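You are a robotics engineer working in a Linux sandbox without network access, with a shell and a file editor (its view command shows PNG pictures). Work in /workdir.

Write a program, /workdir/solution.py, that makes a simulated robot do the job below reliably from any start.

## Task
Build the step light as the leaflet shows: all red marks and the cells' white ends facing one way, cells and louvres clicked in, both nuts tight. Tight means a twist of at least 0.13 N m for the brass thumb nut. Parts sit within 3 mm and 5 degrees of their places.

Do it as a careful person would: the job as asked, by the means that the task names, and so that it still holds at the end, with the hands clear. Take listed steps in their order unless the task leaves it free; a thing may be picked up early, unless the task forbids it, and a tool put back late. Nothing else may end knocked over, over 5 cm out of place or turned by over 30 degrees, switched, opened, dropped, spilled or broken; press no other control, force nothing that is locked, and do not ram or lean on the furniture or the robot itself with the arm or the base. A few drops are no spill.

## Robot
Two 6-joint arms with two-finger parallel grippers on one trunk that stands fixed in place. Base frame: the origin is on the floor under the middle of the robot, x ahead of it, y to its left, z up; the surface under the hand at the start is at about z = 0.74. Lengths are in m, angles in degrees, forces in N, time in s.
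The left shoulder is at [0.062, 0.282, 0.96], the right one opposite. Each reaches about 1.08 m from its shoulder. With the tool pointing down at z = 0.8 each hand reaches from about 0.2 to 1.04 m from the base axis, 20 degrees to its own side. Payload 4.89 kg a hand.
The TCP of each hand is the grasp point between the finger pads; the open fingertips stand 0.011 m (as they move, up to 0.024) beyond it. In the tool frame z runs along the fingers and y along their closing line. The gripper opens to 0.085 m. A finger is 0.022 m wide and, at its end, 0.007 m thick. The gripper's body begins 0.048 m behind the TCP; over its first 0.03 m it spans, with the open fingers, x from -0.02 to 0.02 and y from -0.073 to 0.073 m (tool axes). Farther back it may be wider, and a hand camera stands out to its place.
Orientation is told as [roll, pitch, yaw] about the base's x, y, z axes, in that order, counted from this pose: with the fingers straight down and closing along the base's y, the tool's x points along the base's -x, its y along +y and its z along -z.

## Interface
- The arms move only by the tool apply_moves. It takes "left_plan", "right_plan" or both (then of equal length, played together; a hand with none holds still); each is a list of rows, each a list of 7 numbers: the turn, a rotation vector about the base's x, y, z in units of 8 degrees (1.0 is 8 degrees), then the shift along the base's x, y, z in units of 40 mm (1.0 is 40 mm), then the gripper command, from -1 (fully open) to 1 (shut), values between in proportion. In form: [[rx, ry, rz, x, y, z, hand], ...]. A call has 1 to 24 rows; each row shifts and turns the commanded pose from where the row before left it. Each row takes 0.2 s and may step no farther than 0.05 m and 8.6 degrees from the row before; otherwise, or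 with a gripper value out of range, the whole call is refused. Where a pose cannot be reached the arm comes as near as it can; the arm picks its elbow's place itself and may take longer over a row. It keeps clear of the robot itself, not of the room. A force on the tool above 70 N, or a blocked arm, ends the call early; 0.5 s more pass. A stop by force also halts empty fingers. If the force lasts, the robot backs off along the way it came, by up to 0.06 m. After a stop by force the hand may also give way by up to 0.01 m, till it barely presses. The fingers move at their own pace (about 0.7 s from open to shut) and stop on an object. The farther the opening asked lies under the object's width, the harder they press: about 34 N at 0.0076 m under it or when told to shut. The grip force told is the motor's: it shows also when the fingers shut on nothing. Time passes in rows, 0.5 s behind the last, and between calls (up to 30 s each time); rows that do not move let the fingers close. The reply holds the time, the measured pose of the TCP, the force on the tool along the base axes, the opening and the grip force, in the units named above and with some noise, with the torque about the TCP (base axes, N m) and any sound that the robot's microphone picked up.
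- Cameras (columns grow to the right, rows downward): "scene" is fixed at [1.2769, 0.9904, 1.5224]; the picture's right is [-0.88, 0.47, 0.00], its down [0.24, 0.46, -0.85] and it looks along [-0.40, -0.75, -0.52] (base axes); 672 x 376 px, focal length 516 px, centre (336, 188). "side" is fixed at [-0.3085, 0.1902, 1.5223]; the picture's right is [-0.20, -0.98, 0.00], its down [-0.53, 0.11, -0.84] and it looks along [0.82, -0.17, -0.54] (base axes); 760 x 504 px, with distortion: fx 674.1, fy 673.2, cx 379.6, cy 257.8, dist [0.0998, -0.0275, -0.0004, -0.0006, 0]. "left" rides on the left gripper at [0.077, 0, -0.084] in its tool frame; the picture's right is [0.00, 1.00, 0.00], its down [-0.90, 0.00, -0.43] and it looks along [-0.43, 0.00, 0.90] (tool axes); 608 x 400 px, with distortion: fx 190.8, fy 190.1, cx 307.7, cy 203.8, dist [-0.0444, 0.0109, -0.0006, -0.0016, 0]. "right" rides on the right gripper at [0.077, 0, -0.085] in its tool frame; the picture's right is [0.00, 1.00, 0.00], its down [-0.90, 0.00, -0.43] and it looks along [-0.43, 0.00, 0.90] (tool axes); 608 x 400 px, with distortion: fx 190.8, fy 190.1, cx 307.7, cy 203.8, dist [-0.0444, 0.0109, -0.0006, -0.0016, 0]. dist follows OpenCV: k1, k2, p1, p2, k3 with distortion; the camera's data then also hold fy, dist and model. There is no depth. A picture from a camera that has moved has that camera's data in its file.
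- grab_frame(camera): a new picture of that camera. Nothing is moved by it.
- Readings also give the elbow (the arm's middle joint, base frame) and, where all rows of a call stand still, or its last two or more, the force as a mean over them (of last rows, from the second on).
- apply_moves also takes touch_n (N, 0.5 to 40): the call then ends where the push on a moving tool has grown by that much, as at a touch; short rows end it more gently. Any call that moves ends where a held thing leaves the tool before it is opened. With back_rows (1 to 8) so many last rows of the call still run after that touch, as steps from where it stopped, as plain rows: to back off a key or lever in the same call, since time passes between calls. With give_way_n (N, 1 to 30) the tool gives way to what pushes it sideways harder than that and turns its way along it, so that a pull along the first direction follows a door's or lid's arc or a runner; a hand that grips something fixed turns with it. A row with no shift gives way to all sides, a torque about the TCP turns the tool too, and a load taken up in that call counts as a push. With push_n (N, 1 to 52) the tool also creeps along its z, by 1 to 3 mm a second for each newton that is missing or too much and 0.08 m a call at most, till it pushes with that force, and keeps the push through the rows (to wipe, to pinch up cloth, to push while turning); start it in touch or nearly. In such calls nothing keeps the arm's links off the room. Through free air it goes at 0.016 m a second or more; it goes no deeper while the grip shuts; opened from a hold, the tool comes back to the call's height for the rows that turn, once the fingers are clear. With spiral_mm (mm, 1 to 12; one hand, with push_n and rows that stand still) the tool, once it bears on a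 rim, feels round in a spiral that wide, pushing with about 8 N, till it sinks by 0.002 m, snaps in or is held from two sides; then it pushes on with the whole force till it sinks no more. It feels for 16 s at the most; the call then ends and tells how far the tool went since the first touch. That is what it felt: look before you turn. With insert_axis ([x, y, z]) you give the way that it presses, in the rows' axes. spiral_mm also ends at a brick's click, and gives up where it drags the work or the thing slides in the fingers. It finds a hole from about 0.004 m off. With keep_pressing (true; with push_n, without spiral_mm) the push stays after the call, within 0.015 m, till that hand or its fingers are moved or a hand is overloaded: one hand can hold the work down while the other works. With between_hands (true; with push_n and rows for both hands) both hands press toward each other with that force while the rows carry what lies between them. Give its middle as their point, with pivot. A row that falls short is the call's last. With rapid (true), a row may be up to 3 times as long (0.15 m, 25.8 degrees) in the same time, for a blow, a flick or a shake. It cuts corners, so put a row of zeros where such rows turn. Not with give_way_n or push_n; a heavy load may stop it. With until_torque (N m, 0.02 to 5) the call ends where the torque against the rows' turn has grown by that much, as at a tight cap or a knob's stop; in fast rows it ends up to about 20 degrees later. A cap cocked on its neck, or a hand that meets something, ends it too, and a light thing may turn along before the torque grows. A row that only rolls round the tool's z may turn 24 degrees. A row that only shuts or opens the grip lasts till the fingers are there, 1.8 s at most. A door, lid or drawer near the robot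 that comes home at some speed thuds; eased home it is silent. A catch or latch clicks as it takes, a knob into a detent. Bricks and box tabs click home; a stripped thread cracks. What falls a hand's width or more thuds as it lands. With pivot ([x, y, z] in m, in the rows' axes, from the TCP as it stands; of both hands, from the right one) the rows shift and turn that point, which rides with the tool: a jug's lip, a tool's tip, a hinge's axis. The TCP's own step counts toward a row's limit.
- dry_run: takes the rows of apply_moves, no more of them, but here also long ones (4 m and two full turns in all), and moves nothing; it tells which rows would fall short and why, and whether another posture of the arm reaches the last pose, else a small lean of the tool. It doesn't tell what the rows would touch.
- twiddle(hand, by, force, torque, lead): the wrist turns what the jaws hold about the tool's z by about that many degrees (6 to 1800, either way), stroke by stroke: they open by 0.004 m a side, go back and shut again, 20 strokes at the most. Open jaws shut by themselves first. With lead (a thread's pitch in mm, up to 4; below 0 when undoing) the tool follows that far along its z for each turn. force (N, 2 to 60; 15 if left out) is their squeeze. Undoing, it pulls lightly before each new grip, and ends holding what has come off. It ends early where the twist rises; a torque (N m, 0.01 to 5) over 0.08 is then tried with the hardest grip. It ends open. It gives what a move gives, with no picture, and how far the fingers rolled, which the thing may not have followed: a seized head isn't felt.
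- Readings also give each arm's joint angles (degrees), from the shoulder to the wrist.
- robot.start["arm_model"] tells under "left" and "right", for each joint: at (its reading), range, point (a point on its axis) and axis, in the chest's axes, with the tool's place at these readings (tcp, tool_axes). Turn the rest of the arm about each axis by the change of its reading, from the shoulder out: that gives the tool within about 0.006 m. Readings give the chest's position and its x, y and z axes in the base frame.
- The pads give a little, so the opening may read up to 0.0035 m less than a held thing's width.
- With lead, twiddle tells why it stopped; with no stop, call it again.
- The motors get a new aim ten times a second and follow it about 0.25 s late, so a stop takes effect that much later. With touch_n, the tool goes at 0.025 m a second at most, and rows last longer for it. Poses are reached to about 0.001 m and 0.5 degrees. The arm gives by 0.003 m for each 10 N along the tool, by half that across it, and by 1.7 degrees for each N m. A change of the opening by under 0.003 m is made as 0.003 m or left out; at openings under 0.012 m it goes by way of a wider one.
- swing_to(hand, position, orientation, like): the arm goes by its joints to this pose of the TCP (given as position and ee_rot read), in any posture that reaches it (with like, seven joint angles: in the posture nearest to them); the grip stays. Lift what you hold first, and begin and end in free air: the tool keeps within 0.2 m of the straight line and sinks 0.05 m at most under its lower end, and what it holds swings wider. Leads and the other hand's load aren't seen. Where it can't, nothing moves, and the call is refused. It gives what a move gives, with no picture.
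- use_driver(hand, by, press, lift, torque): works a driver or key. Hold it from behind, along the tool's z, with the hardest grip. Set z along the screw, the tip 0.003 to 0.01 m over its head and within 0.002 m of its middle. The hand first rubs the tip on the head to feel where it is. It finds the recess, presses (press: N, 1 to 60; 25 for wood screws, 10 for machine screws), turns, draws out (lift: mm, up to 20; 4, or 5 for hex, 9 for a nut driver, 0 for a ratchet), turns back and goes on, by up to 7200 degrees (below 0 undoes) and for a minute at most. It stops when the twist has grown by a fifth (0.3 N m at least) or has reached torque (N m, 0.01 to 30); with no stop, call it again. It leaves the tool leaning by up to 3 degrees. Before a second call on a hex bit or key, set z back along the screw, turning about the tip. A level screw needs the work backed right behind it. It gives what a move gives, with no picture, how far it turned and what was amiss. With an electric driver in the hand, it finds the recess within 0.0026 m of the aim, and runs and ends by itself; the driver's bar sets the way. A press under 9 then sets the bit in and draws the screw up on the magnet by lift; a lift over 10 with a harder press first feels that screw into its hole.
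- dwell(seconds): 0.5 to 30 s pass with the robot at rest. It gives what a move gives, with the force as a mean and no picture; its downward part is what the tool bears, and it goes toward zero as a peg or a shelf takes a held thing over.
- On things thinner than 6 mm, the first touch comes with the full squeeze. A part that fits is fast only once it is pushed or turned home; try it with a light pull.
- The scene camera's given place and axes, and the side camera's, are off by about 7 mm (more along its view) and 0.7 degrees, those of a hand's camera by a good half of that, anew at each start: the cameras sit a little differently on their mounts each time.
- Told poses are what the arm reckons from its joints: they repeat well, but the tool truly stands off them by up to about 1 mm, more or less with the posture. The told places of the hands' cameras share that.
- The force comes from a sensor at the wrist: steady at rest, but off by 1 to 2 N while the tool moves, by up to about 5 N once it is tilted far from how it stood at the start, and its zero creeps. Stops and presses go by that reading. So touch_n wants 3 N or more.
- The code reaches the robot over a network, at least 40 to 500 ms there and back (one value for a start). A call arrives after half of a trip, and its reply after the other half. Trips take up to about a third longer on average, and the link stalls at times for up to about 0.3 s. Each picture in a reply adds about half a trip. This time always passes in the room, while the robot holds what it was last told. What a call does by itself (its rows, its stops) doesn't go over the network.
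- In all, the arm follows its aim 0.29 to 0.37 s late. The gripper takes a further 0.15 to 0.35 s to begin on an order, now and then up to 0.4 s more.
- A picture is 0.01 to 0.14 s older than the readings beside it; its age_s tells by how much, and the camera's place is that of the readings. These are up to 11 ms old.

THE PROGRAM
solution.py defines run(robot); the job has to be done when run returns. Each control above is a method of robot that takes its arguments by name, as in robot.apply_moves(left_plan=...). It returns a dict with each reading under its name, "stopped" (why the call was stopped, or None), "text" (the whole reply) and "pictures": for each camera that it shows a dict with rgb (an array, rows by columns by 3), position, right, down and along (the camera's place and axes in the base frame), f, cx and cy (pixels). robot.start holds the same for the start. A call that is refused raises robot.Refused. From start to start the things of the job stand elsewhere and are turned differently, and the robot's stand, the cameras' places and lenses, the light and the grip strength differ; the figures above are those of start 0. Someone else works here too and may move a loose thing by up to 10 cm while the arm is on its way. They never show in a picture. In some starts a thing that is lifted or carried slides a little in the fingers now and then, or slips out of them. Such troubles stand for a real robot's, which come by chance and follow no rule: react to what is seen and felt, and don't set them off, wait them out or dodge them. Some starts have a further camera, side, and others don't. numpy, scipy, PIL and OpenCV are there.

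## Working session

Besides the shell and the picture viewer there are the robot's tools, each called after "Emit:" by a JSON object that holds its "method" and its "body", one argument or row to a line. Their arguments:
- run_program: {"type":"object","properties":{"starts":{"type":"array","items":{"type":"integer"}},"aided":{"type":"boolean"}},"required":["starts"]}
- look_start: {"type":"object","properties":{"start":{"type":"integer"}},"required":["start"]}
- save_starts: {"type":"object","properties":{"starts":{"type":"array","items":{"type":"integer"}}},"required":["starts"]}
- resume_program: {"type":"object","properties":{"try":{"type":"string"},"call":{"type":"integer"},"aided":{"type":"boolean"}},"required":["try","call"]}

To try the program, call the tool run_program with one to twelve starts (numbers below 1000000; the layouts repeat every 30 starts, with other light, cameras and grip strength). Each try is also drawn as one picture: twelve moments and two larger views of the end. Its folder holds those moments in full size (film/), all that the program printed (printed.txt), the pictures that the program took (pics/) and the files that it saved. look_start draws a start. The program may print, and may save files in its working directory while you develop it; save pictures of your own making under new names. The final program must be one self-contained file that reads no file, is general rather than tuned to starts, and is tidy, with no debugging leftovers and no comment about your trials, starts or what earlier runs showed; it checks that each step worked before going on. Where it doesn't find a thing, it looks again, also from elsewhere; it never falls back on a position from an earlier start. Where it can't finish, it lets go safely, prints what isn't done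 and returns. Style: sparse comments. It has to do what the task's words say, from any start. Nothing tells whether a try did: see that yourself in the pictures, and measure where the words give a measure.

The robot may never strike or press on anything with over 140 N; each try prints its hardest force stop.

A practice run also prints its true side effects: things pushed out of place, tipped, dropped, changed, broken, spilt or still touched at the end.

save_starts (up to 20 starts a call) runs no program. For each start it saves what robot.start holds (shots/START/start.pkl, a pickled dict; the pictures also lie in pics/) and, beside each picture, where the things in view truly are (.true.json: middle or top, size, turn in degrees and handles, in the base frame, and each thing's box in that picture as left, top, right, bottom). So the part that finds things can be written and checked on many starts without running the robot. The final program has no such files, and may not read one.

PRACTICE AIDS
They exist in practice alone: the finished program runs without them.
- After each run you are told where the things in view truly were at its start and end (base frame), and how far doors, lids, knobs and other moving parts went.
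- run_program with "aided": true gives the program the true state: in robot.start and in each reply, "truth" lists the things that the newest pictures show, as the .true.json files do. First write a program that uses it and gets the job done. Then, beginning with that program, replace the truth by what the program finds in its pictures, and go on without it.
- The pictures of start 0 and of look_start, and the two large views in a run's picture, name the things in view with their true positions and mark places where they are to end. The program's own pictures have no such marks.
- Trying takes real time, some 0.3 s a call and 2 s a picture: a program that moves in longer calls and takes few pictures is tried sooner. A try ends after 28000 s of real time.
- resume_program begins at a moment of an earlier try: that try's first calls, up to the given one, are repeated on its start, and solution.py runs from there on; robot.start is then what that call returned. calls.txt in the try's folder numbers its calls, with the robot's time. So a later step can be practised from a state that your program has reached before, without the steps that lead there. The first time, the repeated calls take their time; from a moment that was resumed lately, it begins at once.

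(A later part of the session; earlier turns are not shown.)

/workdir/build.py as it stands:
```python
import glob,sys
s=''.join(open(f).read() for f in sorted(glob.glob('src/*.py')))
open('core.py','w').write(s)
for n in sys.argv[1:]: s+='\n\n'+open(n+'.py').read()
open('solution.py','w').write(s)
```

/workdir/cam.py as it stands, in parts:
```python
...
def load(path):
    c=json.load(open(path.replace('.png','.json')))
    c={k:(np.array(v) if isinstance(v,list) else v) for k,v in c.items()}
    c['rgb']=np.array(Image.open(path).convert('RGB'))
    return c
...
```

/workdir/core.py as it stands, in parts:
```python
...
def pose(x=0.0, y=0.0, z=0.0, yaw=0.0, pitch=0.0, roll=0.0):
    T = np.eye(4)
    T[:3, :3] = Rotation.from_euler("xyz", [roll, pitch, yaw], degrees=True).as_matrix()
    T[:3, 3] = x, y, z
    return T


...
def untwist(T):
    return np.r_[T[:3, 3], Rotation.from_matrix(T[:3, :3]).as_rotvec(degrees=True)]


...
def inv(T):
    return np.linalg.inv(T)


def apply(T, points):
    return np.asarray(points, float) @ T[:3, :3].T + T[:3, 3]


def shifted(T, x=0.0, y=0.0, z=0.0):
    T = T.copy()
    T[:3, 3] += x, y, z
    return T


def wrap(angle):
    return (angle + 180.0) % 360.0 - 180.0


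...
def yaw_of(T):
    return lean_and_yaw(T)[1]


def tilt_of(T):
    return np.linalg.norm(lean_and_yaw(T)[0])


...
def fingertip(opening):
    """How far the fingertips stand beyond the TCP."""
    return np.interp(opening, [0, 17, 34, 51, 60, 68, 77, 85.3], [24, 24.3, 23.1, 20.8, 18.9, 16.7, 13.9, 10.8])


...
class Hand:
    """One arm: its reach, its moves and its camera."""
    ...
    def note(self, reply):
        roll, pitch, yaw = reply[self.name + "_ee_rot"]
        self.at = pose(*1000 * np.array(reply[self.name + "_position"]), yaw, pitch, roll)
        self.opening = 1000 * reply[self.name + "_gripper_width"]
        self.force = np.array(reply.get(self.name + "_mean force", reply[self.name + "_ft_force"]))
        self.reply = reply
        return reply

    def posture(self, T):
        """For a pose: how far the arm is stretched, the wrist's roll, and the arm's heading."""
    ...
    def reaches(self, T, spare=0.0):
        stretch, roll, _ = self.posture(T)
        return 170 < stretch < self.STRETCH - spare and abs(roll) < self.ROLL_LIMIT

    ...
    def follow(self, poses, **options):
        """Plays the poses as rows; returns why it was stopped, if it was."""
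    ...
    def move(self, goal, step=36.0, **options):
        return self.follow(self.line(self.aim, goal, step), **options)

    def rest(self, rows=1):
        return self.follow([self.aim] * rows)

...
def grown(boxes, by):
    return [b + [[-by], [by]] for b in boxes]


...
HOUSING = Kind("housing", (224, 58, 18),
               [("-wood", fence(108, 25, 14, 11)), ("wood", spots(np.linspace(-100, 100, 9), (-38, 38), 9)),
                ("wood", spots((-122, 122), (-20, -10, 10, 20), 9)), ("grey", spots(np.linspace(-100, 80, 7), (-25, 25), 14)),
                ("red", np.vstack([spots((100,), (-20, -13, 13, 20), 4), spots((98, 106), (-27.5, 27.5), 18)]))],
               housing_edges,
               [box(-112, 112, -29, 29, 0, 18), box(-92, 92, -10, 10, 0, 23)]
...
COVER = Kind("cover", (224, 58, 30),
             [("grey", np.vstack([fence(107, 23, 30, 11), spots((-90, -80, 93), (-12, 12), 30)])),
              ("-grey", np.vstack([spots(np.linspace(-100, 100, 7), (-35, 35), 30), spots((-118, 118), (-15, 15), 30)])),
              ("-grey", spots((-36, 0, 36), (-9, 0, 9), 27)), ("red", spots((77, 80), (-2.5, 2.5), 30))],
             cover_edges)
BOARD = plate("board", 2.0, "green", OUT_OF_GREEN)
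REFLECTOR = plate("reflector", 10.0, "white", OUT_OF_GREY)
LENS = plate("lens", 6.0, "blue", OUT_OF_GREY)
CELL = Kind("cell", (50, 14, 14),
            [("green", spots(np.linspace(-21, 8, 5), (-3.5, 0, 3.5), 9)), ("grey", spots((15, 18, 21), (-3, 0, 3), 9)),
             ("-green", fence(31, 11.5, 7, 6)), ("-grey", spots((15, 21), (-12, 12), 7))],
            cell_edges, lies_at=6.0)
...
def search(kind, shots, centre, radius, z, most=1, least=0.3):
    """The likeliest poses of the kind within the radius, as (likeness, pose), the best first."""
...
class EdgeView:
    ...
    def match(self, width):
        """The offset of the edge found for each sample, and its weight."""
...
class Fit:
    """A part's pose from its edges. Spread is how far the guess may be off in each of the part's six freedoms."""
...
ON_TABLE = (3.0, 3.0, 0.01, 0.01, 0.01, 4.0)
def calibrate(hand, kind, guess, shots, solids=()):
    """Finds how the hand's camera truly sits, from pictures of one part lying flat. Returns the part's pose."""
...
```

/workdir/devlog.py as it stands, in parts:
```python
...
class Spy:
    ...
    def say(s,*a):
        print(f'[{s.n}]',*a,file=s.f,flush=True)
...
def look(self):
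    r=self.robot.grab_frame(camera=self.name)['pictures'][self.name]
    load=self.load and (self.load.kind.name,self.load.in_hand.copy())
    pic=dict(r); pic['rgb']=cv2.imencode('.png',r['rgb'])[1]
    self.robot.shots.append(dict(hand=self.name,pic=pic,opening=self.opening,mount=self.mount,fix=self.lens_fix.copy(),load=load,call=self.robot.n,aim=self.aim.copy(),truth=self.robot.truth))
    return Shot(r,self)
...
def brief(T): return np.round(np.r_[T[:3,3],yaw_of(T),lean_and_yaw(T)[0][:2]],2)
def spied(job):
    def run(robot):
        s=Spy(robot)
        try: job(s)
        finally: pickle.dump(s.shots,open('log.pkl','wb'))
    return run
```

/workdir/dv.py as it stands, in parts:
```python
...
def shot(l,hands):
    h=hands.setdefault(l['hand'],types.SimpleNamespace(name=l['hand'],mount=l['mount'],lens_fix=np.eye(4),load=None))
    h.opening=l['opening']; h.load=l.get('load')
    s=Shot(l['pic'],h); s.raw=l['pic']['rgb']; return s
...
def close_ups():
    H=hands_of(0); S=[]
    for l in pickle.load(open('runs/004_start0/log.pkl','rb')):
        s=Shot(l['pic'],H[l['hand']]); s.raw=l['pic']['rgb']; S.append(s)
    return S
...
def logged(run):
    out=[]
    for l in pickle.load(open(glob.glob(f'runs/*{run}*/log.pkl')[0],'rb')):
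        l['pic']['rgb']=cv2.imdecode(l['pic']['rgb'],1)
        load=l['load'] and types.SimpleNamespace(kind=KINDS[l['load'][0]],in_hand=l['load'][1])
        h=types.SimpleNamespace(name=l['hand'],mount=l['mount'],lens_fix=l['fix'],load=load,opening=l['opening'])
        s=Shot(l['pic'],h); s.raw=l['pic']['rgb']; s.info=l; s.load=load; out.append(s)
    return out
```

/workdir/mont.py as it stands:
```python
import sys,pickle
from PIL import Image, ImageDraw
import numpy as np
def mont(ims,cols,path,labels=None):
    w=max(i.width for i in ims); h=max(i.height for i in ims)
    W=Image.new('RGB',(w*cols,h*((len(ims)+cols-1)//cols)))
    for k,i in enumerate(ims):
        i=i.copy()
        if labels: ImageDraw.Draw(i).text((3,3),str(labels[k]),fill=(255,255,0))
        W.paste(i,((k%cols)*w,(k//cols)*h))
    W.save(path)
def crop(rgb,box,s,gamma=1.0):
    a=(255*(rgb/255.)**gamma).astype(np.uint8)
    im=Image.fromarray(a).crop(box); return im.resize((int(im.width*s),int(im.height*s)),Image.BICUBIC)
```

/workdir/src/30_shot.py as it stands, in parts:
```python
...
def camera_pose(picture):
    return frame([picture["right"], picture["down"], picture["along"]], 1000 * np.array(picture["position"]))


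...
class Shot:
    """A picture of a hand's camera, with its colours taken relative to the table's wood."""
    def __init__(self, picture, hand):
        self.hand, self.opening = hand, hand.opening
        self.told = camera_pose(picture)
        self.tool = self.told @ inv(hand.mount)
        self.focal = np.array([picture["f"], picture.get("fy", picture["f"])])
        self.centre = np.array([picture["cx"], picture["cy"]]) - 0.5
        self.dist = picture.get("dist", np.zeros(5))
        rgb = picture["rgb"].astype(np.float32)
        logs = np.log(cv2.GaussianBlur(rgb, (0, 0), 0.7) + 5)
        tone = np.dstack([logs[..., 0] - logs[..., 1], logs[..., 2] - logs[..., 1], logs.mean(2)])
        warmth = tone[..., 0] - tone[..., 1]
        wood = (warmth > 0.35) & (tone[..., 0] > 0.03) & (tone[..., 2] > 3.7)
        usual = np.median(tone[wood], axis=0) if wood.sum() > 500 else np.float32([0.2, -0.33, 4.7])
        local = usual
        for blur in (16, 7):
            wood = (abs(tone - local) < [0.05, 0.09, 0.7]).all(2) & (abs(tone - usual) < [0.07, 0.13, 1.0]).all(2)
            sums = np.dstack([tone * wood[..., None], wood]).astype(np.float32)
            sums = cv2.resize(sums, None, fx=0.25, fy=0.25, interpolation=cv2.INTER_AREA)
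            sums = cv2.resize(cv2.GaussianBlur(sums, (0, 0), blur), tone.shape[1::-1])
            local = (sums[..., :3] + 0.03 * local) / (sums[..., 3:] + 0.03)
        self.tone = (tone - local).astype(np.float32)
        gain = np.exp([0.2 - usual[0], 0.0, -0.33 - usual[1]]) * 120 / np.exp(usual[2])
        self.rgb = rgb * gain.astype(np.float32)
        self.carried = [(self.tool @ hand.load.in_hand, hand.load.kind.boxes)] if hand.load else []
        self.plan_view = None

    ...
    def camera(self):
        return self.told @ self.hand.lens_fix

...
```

View /workdir/tmp/a.png

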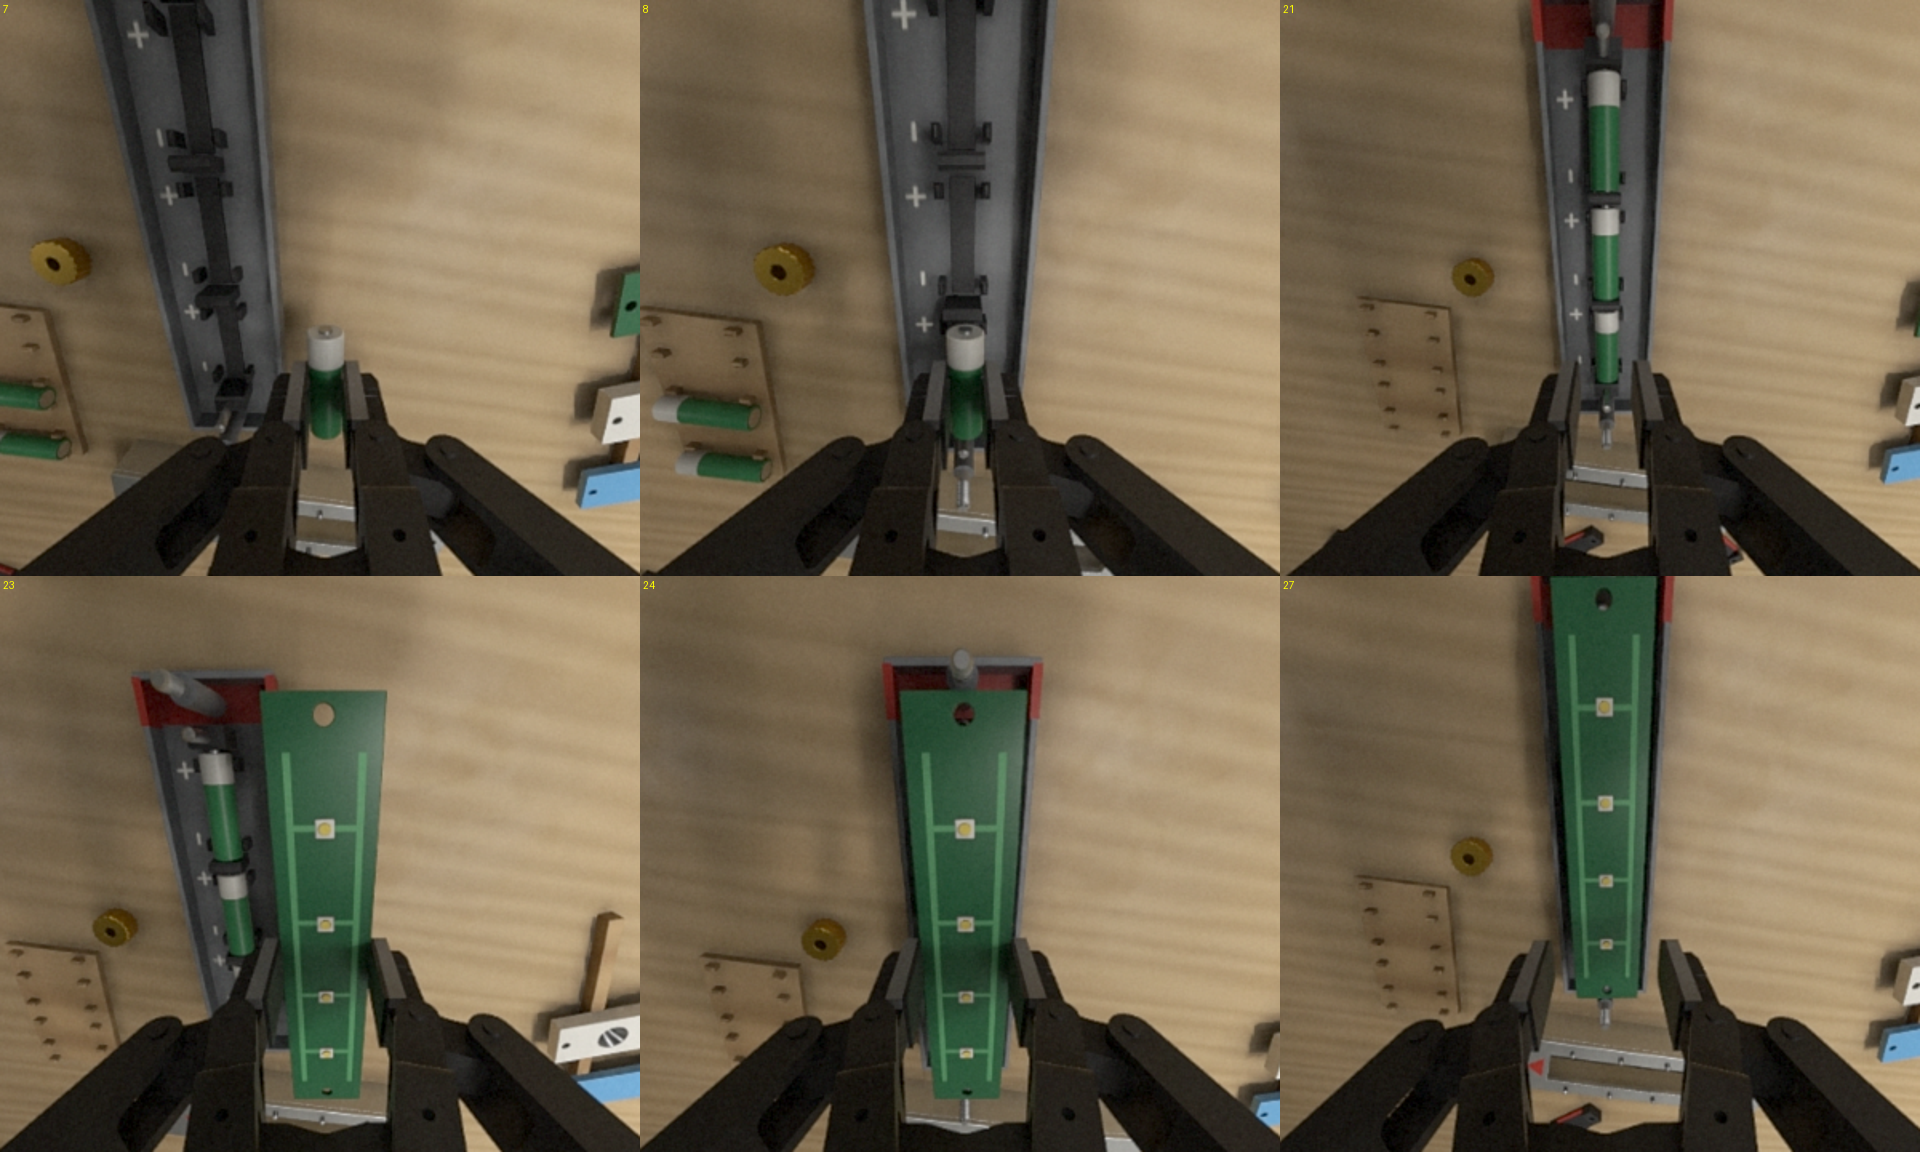

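```bash
cd /workdir && python3 - <<'E'
s=open('/workdir/src/30_shot.py').read()
s=s.replace('''        self.told = camera_pose(picture)
        self.tool = self.told @ inv(hand.mount)
''','''        self.tool = camera_pose(picture) @ inv(hand.mount)
        self.tool[:3, 3] = hand.at[:3, 3]
''').replace("return self.told @ self.hand.lens_fix","return self.tool @ self.hand.mount @ self.hand.lens_fix")
open('/workdir/src/30_shot.py','w').write(s)
s=open('/workdir/devlog.py').read()
s=s.replace("aim=self.aim.copy(),","aim=self.aim.copy(),at=self.at.copy(),")
open('/workdir/devlog.py','w').write(s)
s=open('/workdir/dv.py').read()
s=s.replace("load=load,opening=l['opening'])","load=load,opening=l['opening'],at=l['at'])")
s=s.replace("h.opening=l['opening'];","h.at=camera_pose(l['pic'])@inv(l['mount']); h.opening=l['opening'];")
s=s.replace("        s=Shot(l['pic'],H[l['hand']]);","        H[l['hand']].note(l['read']); s=Shot(l['pic'],H[l['hand']]);")
open('/workdir/dv.py','w').write(s)
E
cat > x2.py <<'E'
def job(r):
    L=Hand(r,'left')
    L.move(pose(650,100,900,-30)); L.rest(2)
    rng=np.random.default_rng(0)
    for label,dz,lat,yaw in (('z2',2,.4,.25),('z1',1,.4,.25),('z5',5,.4,.25),('z0',0,.5,.3),('z10',10,0,0),('z2pure',2,0,0),('z3y1',3,0,1.0),('x40',40,0,0)):
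        E=[]
        for k in range(8):
            a=L.at.copy(); d=pose(*(lat*rng.choice([-1,1],2)),dz*(-1)**k,yaw*rng.choice([-1,1]))
            g=L.aim.copy(); g[:3,3]+=d[:3,3]; g[:3,:3]=d[:3,:3]@g[:3,:3]
            L.follow([g,g,g])
            got=np.r_[L.at[:3,3]-a[:3,3],wrap(yaw_of(L.at)-yaw_of(a)),tilt_of(L.at@inv(a))]
            E.append(got-np.r_[d[:3,3],yaw_of(d),0])
        print(label,np.sqrt(np.mean(np.square(E),0)),np.array(E)[:,3],np.array(E)[:,0],untwist(inv(L.aim)@L.at))
run=spied(job)
E
python3 build.py devlog x2
```

```text
(no output)
```

Emit:
{"method": "run_program", "body": {
  "starts": [0],
  "aided": true
}}

```text
start 0: the program ran to its end; ended at 91 s after 66 calls; force stops 0; side effects: none; picture: runs/009_start0/film.png
truly, at the start (base frame, m): step light housing middle [0.642, 0.077, 0.769], turned 141.0 degrees; green lamp board middle [0.837, 0.296, 0.751], turned -116.0 degrees; white reflector middle [0.902, 0.265, 0.755], turned -116.0 degrees; blue lens middle [0.967, 0.233, 0.753], turned -116.0 degrees; step light cover middle [0.804, -0.02, 0.757], turned -140.0 degrees; green cell middle [0.599, -0.059, 0.753], turned -137.0 degrees; green cell middle [0.628, -0.09, 0.753], turned -137.0 degrees; green cell middle [0.657, -0.12, 0.753], turned -137.0 degrees; brass thumb nut middle [0.531, -0.217, 0.746], turned -178.0 degrees; brass thumb nut middle [0.603, 0.007, 0.746], turned 33.0 degrees; black louvre middle [0.951, -0.018, 0.745], turned 91.0 degrees; black louvre middle [0.85, -0.128, 0.745], turned 179.0 degrees; black louvre middle [0.715, -0.319, 0.745], turned 95.0 degrees; black louvre middle [0.462, -0.062, 0.745], turned 107.0 degrees; cell rest middle [0.627, -0.089, 0.746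], turned -137.0 degrees; parts rest middle [0.902, 0.265, 0.745], turned -116.0 degrees
truly, at the end (base frame, m): step light housing middle [0.642, 0.077, 0.769], turned 141.0 degrees; green lamp board middle [0.837, 0.296, 0.751], turned -116.0 degrees; white reflector middle [0.902, 0.265, 0.755], turned -116.0 degrees; blue lens middle [0.967, 0.233, 0.753], turned -116.0 degrees; step light cover middle [0.804, -0.02, 0.757], turned -140.0 degrees; green cell middle [0.599, -0.059, 0.753], turned -137.0 degrees; green cell middle [0.628, -0.09, 0.753], turned -137.0 degrees; green cell middle [0.657, -0.12, 0.753], turned -137.0 degrees; brass thumb nut middle [0.531, -0.217, 0.746], turned -178.0 degrees; brass thumb nut middle [0.603, 0.007, 0.746], turned 33.0 degrees; black louvre middle [0.951, -0.018, 0.745], turned 91.0 degrees; black louvre middle [0.85, -0.128, 0.745], turned 179.0 degrees; black louvre middle [0.715, -0.319, 0.745], turned 95.0 degrees; black louvre middle [0.462, -0.062, 0.745], turned 107.0 degrees; cell rest middle [0.627, -0.089, 0.746], turned -137.0 degrees; parts rest middle [0.902, 0.265, 0.745], turned -116.0 degrees
z2 [0.36 0.59 0.25 0.25 0.  ] [-0.25  0.25 -0.25 -0.25  0.25 -0.25  0.25  0.25] [ 0.1 -0.2  0.6 -0.5  0.1 -0.1 -0.3  0.5] [ 0.25 -0.43 -0.2   0.1  -0.1   0.2 ]
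z1 [0.54 0.56 0.18 0.25 0.  ] [-0.25 -0.25  0.25 -0.25  0.25  0.25 -0.25 -0.25] [ 0.   0.7 -0.7 -0.8  0.5 -0.1  0.5 -0.4] [-0.06 -0.5   0.3   0.1  -0.1  -0.3 ]
z5 [0.8  0.32 0.97 0.25 0.  ] [ 0.25 -0.25  0.25 -0.25  0.25  0.25 -0.25  0.25] [ 0.9 -1.3  1.1 -0.3  0.1 -0.6 -0.4  0.9] [ 0.33 -0.39 -0.2   0.1  -0.1   0.2 ]
z0 [0.65 0.33 0.18 0.27 0.  ] [-0.3  0.2 -0.3  0.3 -0.3  0.3 -0.2  0.2] [ 0.5 -1.3  0.8  0.1 -0.1 -0.2  0.5 -0.7] [-0.02 -0.58  0.1   0.1  -0.1   0.1 ]
z10 [0.25 0.39 0.7  0.   0.  ] [0. 0. 0. 0. 0. 0. 0. 0.] [ 0.4 -0.1  0.   0.  -0.3  0.   0.   0.5] [ 0.13  0.18  0.2   0.1  -0.1   0.1 ]
z2pure [0.14 0.17 0.73 0.   0.  ] [0. 0. 0. 0. 0. 0. 0. 0.] [-0.3  0.  -0.1  0.   0.2  0.  -0.1 -0.1] [-0.13 -0.18 -0.8   0.1  -0.1   0.1 ]
z3y1 [0.12 0.05 0.2  0.05 0.  ] [ 0.   0.   0.   0.1 -0.1  0.   0.   0. ] [-0.1  0.2 -0.2  0.1  0.   0.   0.1 -0.1] [-0.13 -0.18 -0.3   0.1  -0.1   0.1 ]
x40 [0.36 0.27 0.34 0.   0.  ] [0. 0. 0. 0. 0. 0. 0. 0.] [-0.2  0.3  0.1  0.1 -0.5  0.5 -0.5  0.4] [ 0.19 -0.35 -0.2   0.1  -0.1   0.1 ]
```

```bash
cd /workdir && cat > t6.py <<'E'
import numpy as np,re
rows=[]
for l in open('runs/009_start0/trace.txt'):
    m=re.match(r'\[(\d+)\] apply.*t=\S+ \[(.*?)\] \[(.*?)\]',l)
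    rows.append(list(map(float,m[2].split()))+eval(m[3]))
rows=np.array(rows)
rng=np.random.default_rng(0); g=np.array([650,100,900,-30.]); i=2
print(rows[:2])
np.set_printoptions(suppress=True,precision=2,linewidth=200)
for label,dz,lat,yaw in (('z2',2,.4,.25),('z1',1,.4,.25),('z5',5,.4,.25),('z0',0,.5,.3),('z10',10,0,0),('z2pure',2,0,0),('z3y1',3,0,1.0),('x40',40,0,0)):
    for k in range(8):
        g+=np.r_[lat*rng.choice([-1,1],2),dz*(-1)**k,yaw*rng.choice([-1,1])]
        if label in('z2','z1','z5','z0','z2pure'): print(label,g,rows[i][[0,1,2,5]])
        i+=1
E
python3 t6.py
```

```text
Traceback (most recent call last):
  File "/workdir/t6.py", line 5, in <module>
    rows.append(list(map(float,m[2].split()))+eval(m[3]))
                ~~~~~~~~~~~~~~~~~~~~~~~~~~~~~^~~~~~~~~~~
TypeError: can only concatenate list (not "tuple") to list
```

```bash
cd /workdir && sed -i 's/+eval(m\[3\]))/+list(eval(m[3])))/' t6.py && python3 t6.py
```

```text
[[ 6.495e+02  9.960e+01  8.999e+02  2.000e-01  0.000e+00 -2.990e+01]
 [ 6.498e+02  9.980e+01  8.999e+02  1.000e-01 -1.000e-01 -2.980e+01]]
z2 [650.4  100.4  902.   -29.75] [650.3 100.6 901.8 -29.8]
z2 [650. 100. 900. -30.] [649.7  99.8 899.8 -29.8]
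z2 [649.6   99.6  902.   -30.25] [649.9  99.8 901.9 -30.3]
z2 [650. 100. 900. -30.] [649.8  99.7 899.9 -30.3]
z2 [650.4  100.4  902.   -29.75] [650.3 100.7 902.1 -29.8]
z2 [650.8 100.8 900.  -29.5] [650.6 100.5 899.9 -29.8]
z2 [651.2  101.2  902.   -29.75] [650.7 101.6 902.3 -29.8]
z2 [651.6 101.6 900.  -30. ] [651.6 101.1 899.8 -29.8]
z1 [651.2  102.   901.   -29.75] [651.2 102.3 901.2 -29.8]
z1 [650.8 102.4 900.  -29.5] [651.5 102.2 900.1 -29.8]
z1 [651.2  102.   901.   -29.75] [651.2 102.2 901.2 -29.8]
z1 [651.6 101.6 900.  -29.5] [650.8 101.2 900.  -29.8]
z1 [651.2  101.2  901.   -29.75] [650.9 101.4 901.1 -29.8]
z1 [650.8 100.8 900.  -30. ] [650.4 100.3 900.2 -29.8]
z1 [650.4  100.4  901.   -30.25] [650.5 100.3 901.2 -30.3]
z1 [650.8 100.8 900.  -30. ] [650.5 100.4 900.3 -30.3]
z5 [650.4  101.2  905.   -29.75] [651.  101.3 904.1 -29.8]
z5 [650.  100.8 900.  -29.5] [649.3 100.7 900.3 -29.8]
z5 [650.4  101.2  905.   -29.75] [650.8 101.2 904.5 -29.8]
z5 [650.8 101.6 900.  -29.5] [650.9 101.3 900.5 -29.8]
z5 [651.2  102.   905.   -29.25] [651.4 102.1 904.5 -29.3]
z5 [650.8 102.4 900.  -29.5] [650.4 102.5 900.4 -29.3]
z5 [651.2  102.8  905.   -29.25] [650.4 102.4 904.4 -29.3]
z5 [651.6 102.4 900.  -29.5] [651.7 101.9 899.8 -29.3]
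z0 [651.1 101.9 900.  -29.2] [651.7 101.9 899.9 -29.3]
z0 [651.6 101.4 900.  -28.9] [650.9 101.  899.9 -28.8]
z0 [652.1 100.9 900.  -28.6] [652.2 100.6 900.1 -28.8]
z0 [652.6 100.4 900.  -28.9] [652.8 100.1 900.  -28.8]
z0 [653.1 100.9 900.  -28.6] [653.2 101.  899.8 -28.8]
z0 [652.6 101.4 900.  -28.9] [652.5 101.3 900.2 -28.8]
z0 [652.1 101.9 900.  -29.2] [652.5 101.3 900.1 -29.3]
z0 [651.6 102.4 900.  -28.9] [651.3 101.9 900.1 -28.8]
z2pure [651.6 102.4 902.  -28.9] [651.5 102.6 902.2 -28.8]
z2pure [651.6 102.4 900.  -28.9] [651.5 102.5 900.4 -28.8]
z2pure [651.6 102.4 902.  -28.9] [651.4 102.6 901.3 -28.8]
z2pure [651.6 102.4 900.  -28.9] [651.4 102.4 900.1 -28.8]
z2pure [651.6 102.4 902.  -28.9] [651.6 102.3 901.3 -28.8]
z2pure [651.6 102.4 900.  -28.9] [651.6 102.5 900.3 -28.8]
z2pure [651.6 102.4 902.  -28.9] [651.5 102.2 901.5 -28.8]
z2pure [651.6 102.4 900.  -28.9] [651.4 102.3 899.2 -28.8]
```

```bash
cd /workdir
cat > xl.py <<'E'
def fix_yaw(h,T):
    return min((T,T@pose(yaw=180)),key=lambda U:abs(h.posture(U)[1]))
def go(h,G,**k):
    h.aim[:3,3]=h.at[:3,3]; return h.move(G,**k)
def calib(h,T):
    sh=[]; G=fix_yaw(h,T)
    for x,y,z,yaw,pitch,roll in ((20,0,100,0,0,0),(30,60,90,0,0,0),(10,-50,70,0,-20,0),(0,70,100,90,0,0),(0,-70,100,-90,0,0),(60,0,170,0,0,0)):
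        U=G@pose(x,y,z,yaw,pitch,roll)
        if not h.reaches(U): continue
        h.move(U); h.rest(2); sh.append(h.look())
    T=calibrate(h,HOUSING,T,sh); h.robot.say('calib',brief(T),untwist(h.lens_fix)); return T
def see(h,kind,T,up=100,dx=40):
    G=fix_yaw(h,T); h.move(shifted(h.aim,z=max(0,880-h.aim[2,3])))
    V=G@pose(dx,0,up)
    if not h.reaches(V): V=G@pose(-20,0,up)
    h.move(V); h.rest(2); s=h.look()
    f=search(kind,[s],T[:2,3],15,T[2,3],1,.1); F=Fit(kind,f[0][1] if f else T,[s],ON_TABLE,sweep=[3,3,0,0,0,4])
    h.robot.say('see',kind.name,f and f[0][0],brief(F.pose),F.support); return F.pose
def pick(h,kind,T,wide,width,tipz,G=None):
    G=(fix_yaw(h,T) if G is None else G)@pose(z=tipz+fingertip(width))
    h.asked=wide; h.move(shifted(G,z=50)); go(h,shifted(G,z=8)); go(h,G,touch_n=6)
    h.asked=0; h.rest(); h.rest(2)
    h.load=types.SimpleNamespace(kind=kind,in_hand=inv(h.at)@T)
    h.load.in_hand=pose(h.load.in_hand[0,3],0,h.load.in_hand[2,3],round(yaw_of(h.load.in_hand)/180)*180)
    h.move(shifted(G,z=110)); h.rest(3)
def put(h,bkind,B,rel,above,press,wide,off=pose(),side=50,keep=False):
    kind=h.load.kind; r=h.robot
    G=B@rel@inv(h.load.in_hand)
    h.move(shifted(G,z=max(h.aim[2,3]-G[2,3],above+30))); h.move(shifted(G,z=above+10)@pose(y=side)); h.rest(2); s=h.look()
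    F=Fit(kind,s.tool@h.load.in_hand,[s],(3,.5,1.,.3,1.5,.4),sweep=(3,0,0,0,0,0))
    r.say('held',untwist(inv(s.tool@h.load.in_hand)@F.pose),F.support,F.count,F.error)
    h.load.in_hand=inv(s.tool)@F.pose
    F=Fit(bkind,B,[s],ON_TABLE,[(F.pose,grown(kind.boxes,1))],sweep=(3,3,0,0,0,1.5)); B=F.pose
    r.say('base',brief(B),F.support,F.count,F.error)
    G=B@rel@off@inv(h.load.in_hand)
    go(h,shifted(G,z=above+10)); go(h,shifted(G,z=above)); h.rest(2); h.look()
    err=lambda:r.say('part',untwist(inv(B@rel)@h.at@h.load.in_hand))
    err()
    for p in press:
        h.move(shifted(G,z=-3-p*.3),step=3,touch_n=p); h.rest(3); err()
    h.look()
    if keep: return B
    h.load=None; h.asked=wide; h.rest(); h.move(shifted(h.aim,z=80)); h.rest(2); h.look()
    return B
E
cat > x3.py <<'E'
def job(r):
    L=Hand(r,'left'); R=Hand(r,'right')
    R.move(pose(340,-470,1100))
    H=calib(L,pose(642,77,740,141))
    for c,bay in (((599,-59),-57),((628,-90),0),((657,-120),57)):
        T=see(L,CELL,pose(*c,746,-136))
        pick(L,CELL,T,28,14,2.5)
        H=put(L,HOUSING,H,pose(bay,0,8),25,(4,15),22)
    for kind,c,z,tip in ((BOARD,(836,296),22,-3),(REFLECTOR,(901,266),24,1),(LENS,(967,234),34,1)):
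        T=see(L,kind,pose(*c,750,64.4),dx=0)
        pick(L,kind,T,52,36,tip)
        rel=min((pose(z=z),pose(z=z,yaw=180)),key=lambda U:abs(L.posture(H@U@inv(L.load.in_hand))[1]))
        H=put(L,HOUSING,H,rel,48-z,(4,8),44)
    T=see(L,COVER,pose(804,-20,740,-140),dx=0)
    pick(L,COVER,T,76,58,16)
    H=put(L,HOUSING,H,pose(z=14),48,(4,8),70,side=70)
run=spied(job)
E
python3 build.py devlog xl x3
```

```text
(no output)
```

Emit:
{"method": "run_program", "body": {
  "starts": [0],
  "aided": true
}}

```text
start 0: the program ran to its end; ended at 301 s after 216 calls; force stops 1, the hardest at 70 N; side effects: none; picture: runs/010_start0/film.png
truly, at the start (base frame, m): step light housing middle [0.642, 0.077, 0.769], turned 141.0 degrees; green lamp board middle [0.837, 0.296, 0.751], turned -116.0 degrees; white reflector middle [0.902, 0.265, 0.755], turned -116.0 degrees; blue lens middle [0.967, 0.233, 0.753], turned -116.0 degrees; step light cover middle [0.804, -0.02, 0.757], turned -140.0 degrees; green cell middle [0.599, -0.059, 0.753], turned -137.0 degrees; green cell middle [0.628, -0.09, 0.753], turned -137.0 degrees; green cell middle [0.657, -0.12, 0.753], turned -137.0 degrees; brass thumb nut middle [0.531, -0.217, 0.746], turned -178.0 degrees; brass thumb nut middle [0.603, 0.007, 0.746], turned 33.0 degrees; black louvre middle [0.951, -0.018, 0.745], turned 91.0 degrees; black louvre middle [0.85, -0.128, 0.745], turned 179.0 degrees; black louvre middle [0.715, -0.319, 0.745], turned 95.0 degrees; black louvre middle [0.462, -0.062, 0.745], turned 107.0 degrees; cell rest middle [0.627, -0.089, 0.746], turned -137.0 degrees; parts rest middle [0.902, 0.265, 0.745], turned -116.0 degrees
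truly, at the end (base frame, m): step light housing middle [0.64, 0.077, 0.769], turned 140.0 degrees; green lamp board middle [0.64, 0.077, 0.765], turned 141.0 degrees; white reflector middle [0.64, 0.077, 0.772], turned 140.0 degrees; blue lens middle [0.64, 0.077, 0.78], turned 140.0 degrees; step light cover middle [0.64, 0.076, 0.789], turned 141.0 degrees; green cell middle [0.684, 0.041, 0.756], turned 140.0 degrees; green cell middle [0.64, 0.077, 0.755], turned 141.0 degrees; green cell middle [0.596, 0.113, 0.755], turned 141.0 degrees; brass thumb nut middle [0.531, -0.217, 0.746], turned -178.0 degrees; brass thumb nut middle [0.603, 0.007, 0.746], turned 33.0 degrees; black louvre middle [0.951, -0.018, 0.745], turned 91.0 degrees; black louvre middle [0.85, -0.128, 0.745], turned 179.0 degrees; black louvre middle [0.715, -0.319, 0.745], turned 95.0 degrees; black louvre middle [0.462, -0.062, 0.745], turned 107.0 degrees; cell rest middle [0.628, -0.09, 0.746], turned -136.0 degrees; parts rest middle [0.902, 0.265, 0.745], turned -116.0 degrees
```

```bash
cd /workdir && grep -E "calib|see|held|base|part|heard|stopped" runs/010_start0/trace.txt | sed -E 's/M \[[^]]*\]//; s/the force on the tool changed.*//' | cut -c1-220
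```

```text
[20] calib [642.68  76.85 740.   141.21  -0.     0.  ] [-0.01  1.39  2.02  0.16 -0.35  0.59]
[24] see cell 1.0 [ 599.68  -58.94  746.   -136.39   -0.      0.  ] 0.7483037172636829
[35] held [-0.83 -0.08 -0.6   0.   -2.46 -0.  ] 0.7647487989626301 33 [0.62 0.14 0.75 0.3  0.88 0.3 ]
[35] base [642.69  76.86 740.   141.24  -0.     0.  ] 0.8621690163679149 105 [3.   0.05 0.01 0.01 0.01 0.06]
[39] part [-0.65 -0.01 24.85  0.1  -0.16 -0.24]
[40] apply l 11 {'touch_n': 4} t=60.6 [686.6  41.7 778.5] [-0.1, -2.4, -39.0] F [1.0, -0.2, -1.7]  w 14.0 34.2 stopped in row 10 (left hand): 
[41] part [-0.24  0.23  4.15  0.1  -0.06 -0.24]
[42] apply l 5 {'touch_n': 15} t=63.8 [686.2  41.9 774.7] [-0.1, -2.2, -38.9] F [-2.9, 1.5, 12.4]  w 14.0 33.9 heard: snap
[43] part [-0.6  -0.01 -0.26  0.1  -0.26 -0.14]
[52] see cell 1.0 [ 629.29  -90.4   746.   -136.34   -0.      0.  ] 0.6744561046900627
[63] held [-1.03 -0.08 -0.64  0.   -2.49 -0.02] 0.7679446792419771 33 [0.61 0.13 0.74 0.3  0.86 0.3 ]
[63] base [641.97  77.47 740.   141.24  -0.     0.  ] 0.8854356041613992 85 [0.1  0.1  0.01 0.01 0.01 0.1 ]
[67] part [ 1.18  0.09 24.82  0.1  -0.19  0.13]
[68] apply l 11 {'touch_n': 4} t=97.8 [639.8  78.9 789. ] [-0.1, -2.4, -38.6] F [0.9, -0.1, 0.1]  w 14.0 33.9 stopped in row 7 (left hand): 
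[69] part [ 0.71  0.14 13.82  0.1  -0.09  0.13]
[70] apply l 9 {'touch_n': 15} t=101.8 [640.6  78.5 774. ] [0.0, -2.6, -38.6] F [0.2, -0.1, 13.3]  w 14.0 33.8 heard: snap
[71] part [-0.24  0.04 -1.37  0.    0.11  0.14]
[80] see cell 1.0 [ 659.28 -119.79  746.   -136.19   -0.      0.  ] 0.6409656093785228
[91] held [ 0.27 -0.18 -0.63  0.01 -2.44 -0.  ] 0.7621502156799962 34 [0.6  0.13 0.74 0.3  0.85 0.3 ]
[91] base [641.4   78.02 740.   141.29  -0.     0.  ] 0.7568685102567284 55 [0.17 0.27 0.01 0.01 0.01 0.22]
[95] part [ 0.24  0.32 25.98  0.11  0.16  0.01]
[96] apply l 11 {'touch_n': 4} t=137.2 [597.  113.6 780.2] [-0.2, -2.5, -38.7] F [0.0, -0.5, -1.2]  w 14.0 33.3 stopped in row 9 (left hand): 
[97] part [-0.78 -0.28  5.78  0.11  0.06  0.01]
[98] apply l 6 {'touch_n': 15} t=140.9 [596.9 113.7 773.6] [-0.1, -2.5, -38.7] F [0.4, -0.2, 2.0]  w 14.0 34.1 heard: snap | stopped in row 6 (left hand): 
[99] part [-0.62 -0.15 -1.22  0.11  0.06  0.01]
[108] see board 0.91034734 [836.97 296.   750.    64.21   0.    -0.  ] 0.9920105049278789
[119] held [-0.22  0.07  0.13 -0.02  0.42 -0.07] 0.9995469351182326 92 [0.07 0.05 0.52 0.3  0.25 0.04]
[119] base [640.78  78.51 740.   141.22  -0.    -0.  ] 0.9996860665725791 52 [0.12 0.15 0.01 0.01 0.01 0.11]
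[123] part [-0.45 -0.27 25.83 -0.12  0.02  0.21]
[124] apply l 12 {'touch_n': 4} t=177.5 [641.4  78.2 783.8] [-0.1, -0.3, -38.5] F [0.6, -0.4, 0.9]  w 36.0 33.3 stopped in row 12 (left hand): 
[125] part [ 0.5   0.26  2.13 -0.12  0.12  0.21]
[126] apply l 4 {'touch_n': 8} t=180.3 [641.6  78.2 783.8] [-0.1, -0.4, -38.5] F [0.0, 0.4, 2.5]  w 36.0 33.6 stopped in row 4 (left hand): 
[127] part [ 0.67  0.25  2.13 -0.12  0.02  0.21]
[136] see reflector 1.0 [901.81 265.15 750.    64.22   0.    -0.  ] 0.8573169917674024
[147] held [ 0.09  0.07  0.55 -0.03  0.52  0.17] 0.5762133606111244 88 [0.11 0.1  0.6  0.3  0.45 0.08]
[147] base [640.71  78.54 740.   141.28  -0.     0.  ] 1.0 52 [0.12 0.16 0.01 0.01 0.01 0.11]
[151] part [ 0.24  0.11 24.36 -0.13 -0.18 -0.21]
[152] apply l 11 {'touch_n': 4} t=216.1 [641.   78.8 790.3] [-0.1, -0.4, -39.1] F [-0.1, 0.4, 0.4]  w 36.0 33.9 stopped in row 11 (left hand): 
[153] part [ 0.07  0.33  3.55 -0.13  0.12 -0.21]
[154] apply l 4 {'touch_n': 8} t=218.9 [641.1  78.7 790.1] [-0.1, -0.3, -39.1] F [0.0, -0.2, 1.0]  w 36.0 33.9 stopped in row 3 (left hand): 
[155] part [ 0.05  0.45  3.76 -0.03  0.02 -0.21]
[164] see lens 1.0 [966.75 233.79 750.    64.28  -0.     0.  ] 0.993421052631579
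[173] apply l 4  t=246.1 [651.3  89.7 799.4] [-1.5, -0.5, -39.3] F [1.4, 1.6, 3.9]  w 36.4 33.8 stops so far: 1, the hardest at 70 N | stopped in row 4 (left hand): the force on the tool passed its limit at 70 N (the rea
[175] held [-1.4   0.04  3.63 -0.05  0.83 -0.14] 0.9666666666666667 90 [0.09 0.05 0.5  0.3  0.25 0.04]
[175] base [640.62  77.14 740.   140.45  -0.     0.  ] 0.9975381207353985 42 [0.1  0.17 0.01 0.01 0.01 0.12]
[179] part [ 0.3   0.08 14.72  0.05 -0.07  0.11]
[180] apply l 8 {'touch_n': 4} t=253.2 [641.   76.6 799.1] [0.1, -0.9, -39.3] F [0.9, 0.1, 0.7]  w 36.4 33.5 stops so far: 1, the hardest at 70 N | stopped in row 7 (left hand): 
[181] part [-0.07 -0.1   4.92  0.05 -0.07  0.11]
[182] apply l 5 {'touch_n': 8} t=256.0 [641.   76.6 799.2] [0.1, -0.9, -39.3] F [0.7, 0.1, 0.5]  w 36.4 33.5 stops so far: 1, the hardest at 70 N | stopped in row 4 (left hand): 
[183] part [-0.07 -0.1   4.92  0.05 -0.07  0.11]
[192] see cover 0.89986205 [ 804.64  -19.72  740.   -140.09   -0.      0.  ] 0.9635288607798436
[203] held [ 0.09 -0.19  0.08  0.02 -0.17 -0.18] 0.8367047293804608 107 [0.08 0.1  0.27 0.25 0.13 0.04]
[203] base [637.19  73.82 740.   140.35  -0.     0.  ] 0.9859035512813231 57 [0.19 0.18 0.01 0.01 0.01 0.1 ]
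[207] part [-0.37 -0.41 47.79 -0.38  0.12  0.27]
[208] apply l 19 {'touch_n': 4} t=292.3 [637.6  74.  807.3] [0.4, -0.3, -39.2] F [1.0, 0.4, -1.8]  w 58.0 34.1 stops so far: 1, the hardest at 70 N | stopped in row 13 (left hand): 
[209] part [-0.43 -0.9  18.09 -0.38  0.02  0.27]
[210] apply l 9 {'touch_n': 8} t=295.1 [637.6  74.  807. ] [0.4, -0.2, -39.2] F [0.6, 0.0, -0.4]  w 58.0 33.9 stops so far: 1, the hardest at 70 N | stopped in row 4 (left hand): 
[211] part [-0.55 -0.9  17.99 -0.38  0.22  0.27]
```

```bash
cd /workdir && sed -n '/^\[161\]/,/^\[175\]/p;/^\[189\]/,/^\[216\]/p' runs/010_start0/trace.txt | sed -E 's/M \[[^]]*\]//; s/stops so far: 1, the hardest at 70 N//' | cut -c1-420; cat > t5.py <<'E'
from dv import *
S=logged('010')
n=len(S); print(n)
mont([crop(S[i].raw,(104,0,504,360),1.6,0.75) for i in (n-9,n-6,n-4,n-3,n-2,n-1)],3,'tmp/a.png',[n-9,n-6,n-4,n-3,n-2,n-1])
E
python3 t5.py
```

```text
[161] apply l 1  t=226.4 [640.7  78.6 879.4] [0.0, -0.6, -39.1] F [0.4, 0.0, 0.2]  w 44.4 0.1 
[162] apply l 15  t=230.2 [953.5 214.3 850.8] [-0.2, 0.1, 63.1] F [0.3, 0.1, 0.5]  w 44.4 0.1 left hand out of reach, approached as far as the arm can: row 15 (row 15: joint 3 at its end (1 is at the shoulder); short by 0.005 m and 1.0 degrees)
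[163] apply l 2  t=231.4 [953.2 214.2 850.6] [-0.2, 0.1, 63.0] F [0.22, 0.22, 0.17]  w 44.4 0.0 
[164] frame left # 31
[164] see lens 1.0 [966.75 233.79 750.    64.28  -0.     0.  ] 0.993421052631579
[165] apply l 1  t=233.4 [961.1 232.4 824.2] [-0.2, 0.1, 63.0] F [0.4, -0.1, 0.0]  w 52.4 0.0 
[166] apply l 3  t=234.7 [966.5 233.5 781.9] [-0.3, 0.0, 63.0] F [0.5, 0.3, -0.1]  w 52.4 0.1 
[167] apply l 1 {'touch_n': 6} t=236.0 [966.7 233.4 773.8] [-0.2, 0.1, 63.0] F [0.3, 0.1, 0.1]  w 52.4 0.1 
[168] apply l 1  t=237.3 [966.6 233.5 773.9] [-0.2, 0.1, 63.0] F [0.39, 0.14, 0.32]  w 36.4 33.3 
[169] apply l 2  t=238.5 [966.6 233.5 773.9] [-0.2, 0.1, 63.0] F [0.41, 0.17, 0.43]  w 36.4 34.0 
[170] apply l 5  t=239.7 [965.2 234.3 805.9] [-0.5, 0.0, 63.0] F [0.4, 0.0, -0.4]  w 36.4 33.7 left hand out of reach, approached as far as the arm can: row 2 (row 2: joint 3 at its end (1 is at the shoulder); short by 0.01 m and 0.0 degrees)
[171] apply l 3  t=241.1 [965.4 234.2 806.2] [-0.5, 0.0, 63.0] F [0.61, 0.07, -0.63]  w 36.4 33.6 
[172] apply l 15  t=244.8 [638.8  79.1 806.5] [-0.7, -0.2, -40.3] F [0.7, 0.1, 0.0]  w 36.4 33.9 
[173] apply l 4  t=246.1 [651.3  89.7 799.4] [-1.5, -0.5, -39.3] F [1.4, 1.6, 3.9]  w 36.4 33.8  | stopped in row 4 (left hand): the force on the tool passed its limit at 70 N (the readings are from after the stop); the commanded pose is now the measured one
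[174] apply l 2  t=247.3 [651.3  89.7 799.3] [-1.6, -0.5, -39.3] F [0.51, 0.84, 3.48]  w 36.4 34.0 
[175] frame left # 32
[189] apply l 1  t=263.5 [641.1  76.5 880.1] [0.1, -0.9, -39.3] F [0.2, 0.1, -0.1]  w 43.6 0.0 
[190] apply l 12  t=266.6 [803.3 -20.3 840.7] [0.1, 0.0, 40.2] F [0.2, 0.4, -0.2]  w 43.6 0.0 
[191] apply l 2  t=267.8 [803.3 -20.3 840.7] [0.0, 0.0, 40.1] F [0.42, 0.58, -0.12]  w 43.6 0.1 
[192] frame left # 36
[192] see cover 0.89986205 [ 804.64  -19.72  740.   -140.09   -0.      0.  ] 0.9635288607798436
[193] apply l 1  t=269.8 [804.7 -20.  826.2] [0.0, 0.0, 40.1] F [0.3, 0.2, 0.0]  w 75.6 0.0 
[194] apply l 3  t=271.1 [803.9 -19.8 783.3] [0.1, 0.0, 40.1] F [0.2, 0.4, 0.1]  w 75.6 0.0 
[195] apply l 1 {'touch_n': 6} t=272.2 [805.  -20.1 774.9] [0.1, 0.0, 40.1] F [0.4, 0.6, 0.4]  w 75.6 0.0 
[196] apply l 1  t=274.4 [804.8 -20.1 775.1] [0.1, 0.0, 40.1] F [0.39, 0.5, 0.47]  w 58.0 33.4 
[197] apply l 2  t=275.5 [804.8 -20.1 775.1] [0.1, 0.0, 40.1] F [0.29, 0.35, 0.55]  w 58.0 33.7 
[198] apply l 5  t=277.3 [804.8 -19.9 884.8] [0.1, 0.0, 40.1] F [0.7, 0.6, -1.9]  w 58.0 34.0 
[199] apply l 3  t=278.7 [804.9 -19.8 885.1] [0.1, 0.0, 40.1] F [0.28, 0.56, -2.06]  w 58.0 33.7 
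[200] apply l 12  t=281.8 [641.4  77.6 884.9] [0.1, 0.2, -39.2] F [0.7, 0.5, -1.9]  w 58.0 34.6 
[201] apply l 4  t=283.4 [685.3 130.5 847. ] [0.1, 0.1, -39.2] F [0.7, 0.3, -1.6]  w 58.0 33.0 
[202] apply l 2  t=284.6 [685.  130.3 847.1] [0.1, 0.1, -39.2] F [0.71, 0.4, -1.67]  w 58.0 34.1 
[203] frame left # 37
[203] held [ 0.09 -0.19  0.08  0.02 -0.17 -0.18] 0.8367047293804608 107 [0.08 0.1  0.27 0.25 0.13 0.04]
[203] base [637.19  73.82 740.   140.35  -0.     0.  ] 0.9859035512813231 57 [0.19 0.18 0.01 0.01 0.01 0.1 ]
[204] apply l 4  t=286.5 [636.9  74.8 846.7] [0.4, -0.3, -39.2] F [0.8, 0.6, -1.3]  w 58.0 33.5 
[205] apply l 1  t=287.5 [637.3  73.5 836.7] [0.4, -0.3, -39.2] F [0.9, 0.5, -1.4]  w 58.0 33.7 
[206] apply l 2  t=288.6 [637.3  73.7 836.8] [0.4, -0.3, -39.2] F [0.85, 0.51, -1.48]  w 58.0 33.3 
[207] frame left # 38
[207] part [-0.37 -0.41 47.79 -0.38  0.12  0.27]
[208] apply l 19 {'touch_n': 4} t=292.3 [637.6  74.  807.3] [0.4, -0.3, -39.2] F [1.0, 0.4, -1.8]  w 58.0 34.1  | stopped in row 13 (left hand): the force on the tool changed by as much as was asked; the commanded pose now lies on the row's line, as far along as the tool got
[209] apply l 3  t=293.7 [637.7  74.  807.1] [0.4, -0.2, -39.2] F [0.54, 0.37, -0.82]  w 58.0 33.1 
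[209] part [-0.43 -0.9  18.09 -0.38  0.02  0.27]
[210] apply l 9 {'touch_n': 8} t=295.1 [637.6  74.  807. ] [0.4, -0.2, -39.2] F [0.6, 0.0, -0.4]  w 58.0 33.9  | stopped in row 4 (left hand): the force on the tool changed by as much as was asked; the commanded pose now lies on the row's line, as far along as the tool got
[211] apply l 3  t=296.5 [637.7  74.  807. ] [0.4, -0.4, -39.2] F [0.57, 0.27, 0.36]  w 58.0 33.6 
[211] part [-0.55 -0.9  17.99 -0.38  0.22  0.27]
[212] frame left # 39
[213] apply l 1  t=298.1 [637.8  73.9 807.4] [0.3, -0.3, -39.2] F [0.69, 0.58, 0.09]  w 70.4 0.1 
[214] apply l 4  t=299.7 [637.3  73.9 887.2] [0.3, -0.3, -39.2] F [0.5, 0.6, -0.3]  w 70.4 0.0 
[215] apply l 2  t=300.9 [637.3  73.9 886.9] [0.3, -0.3, -39.2] F [0.37, 0.38, -0.21]  w 70.4 0.1 
[216] frame left # 40
41
```

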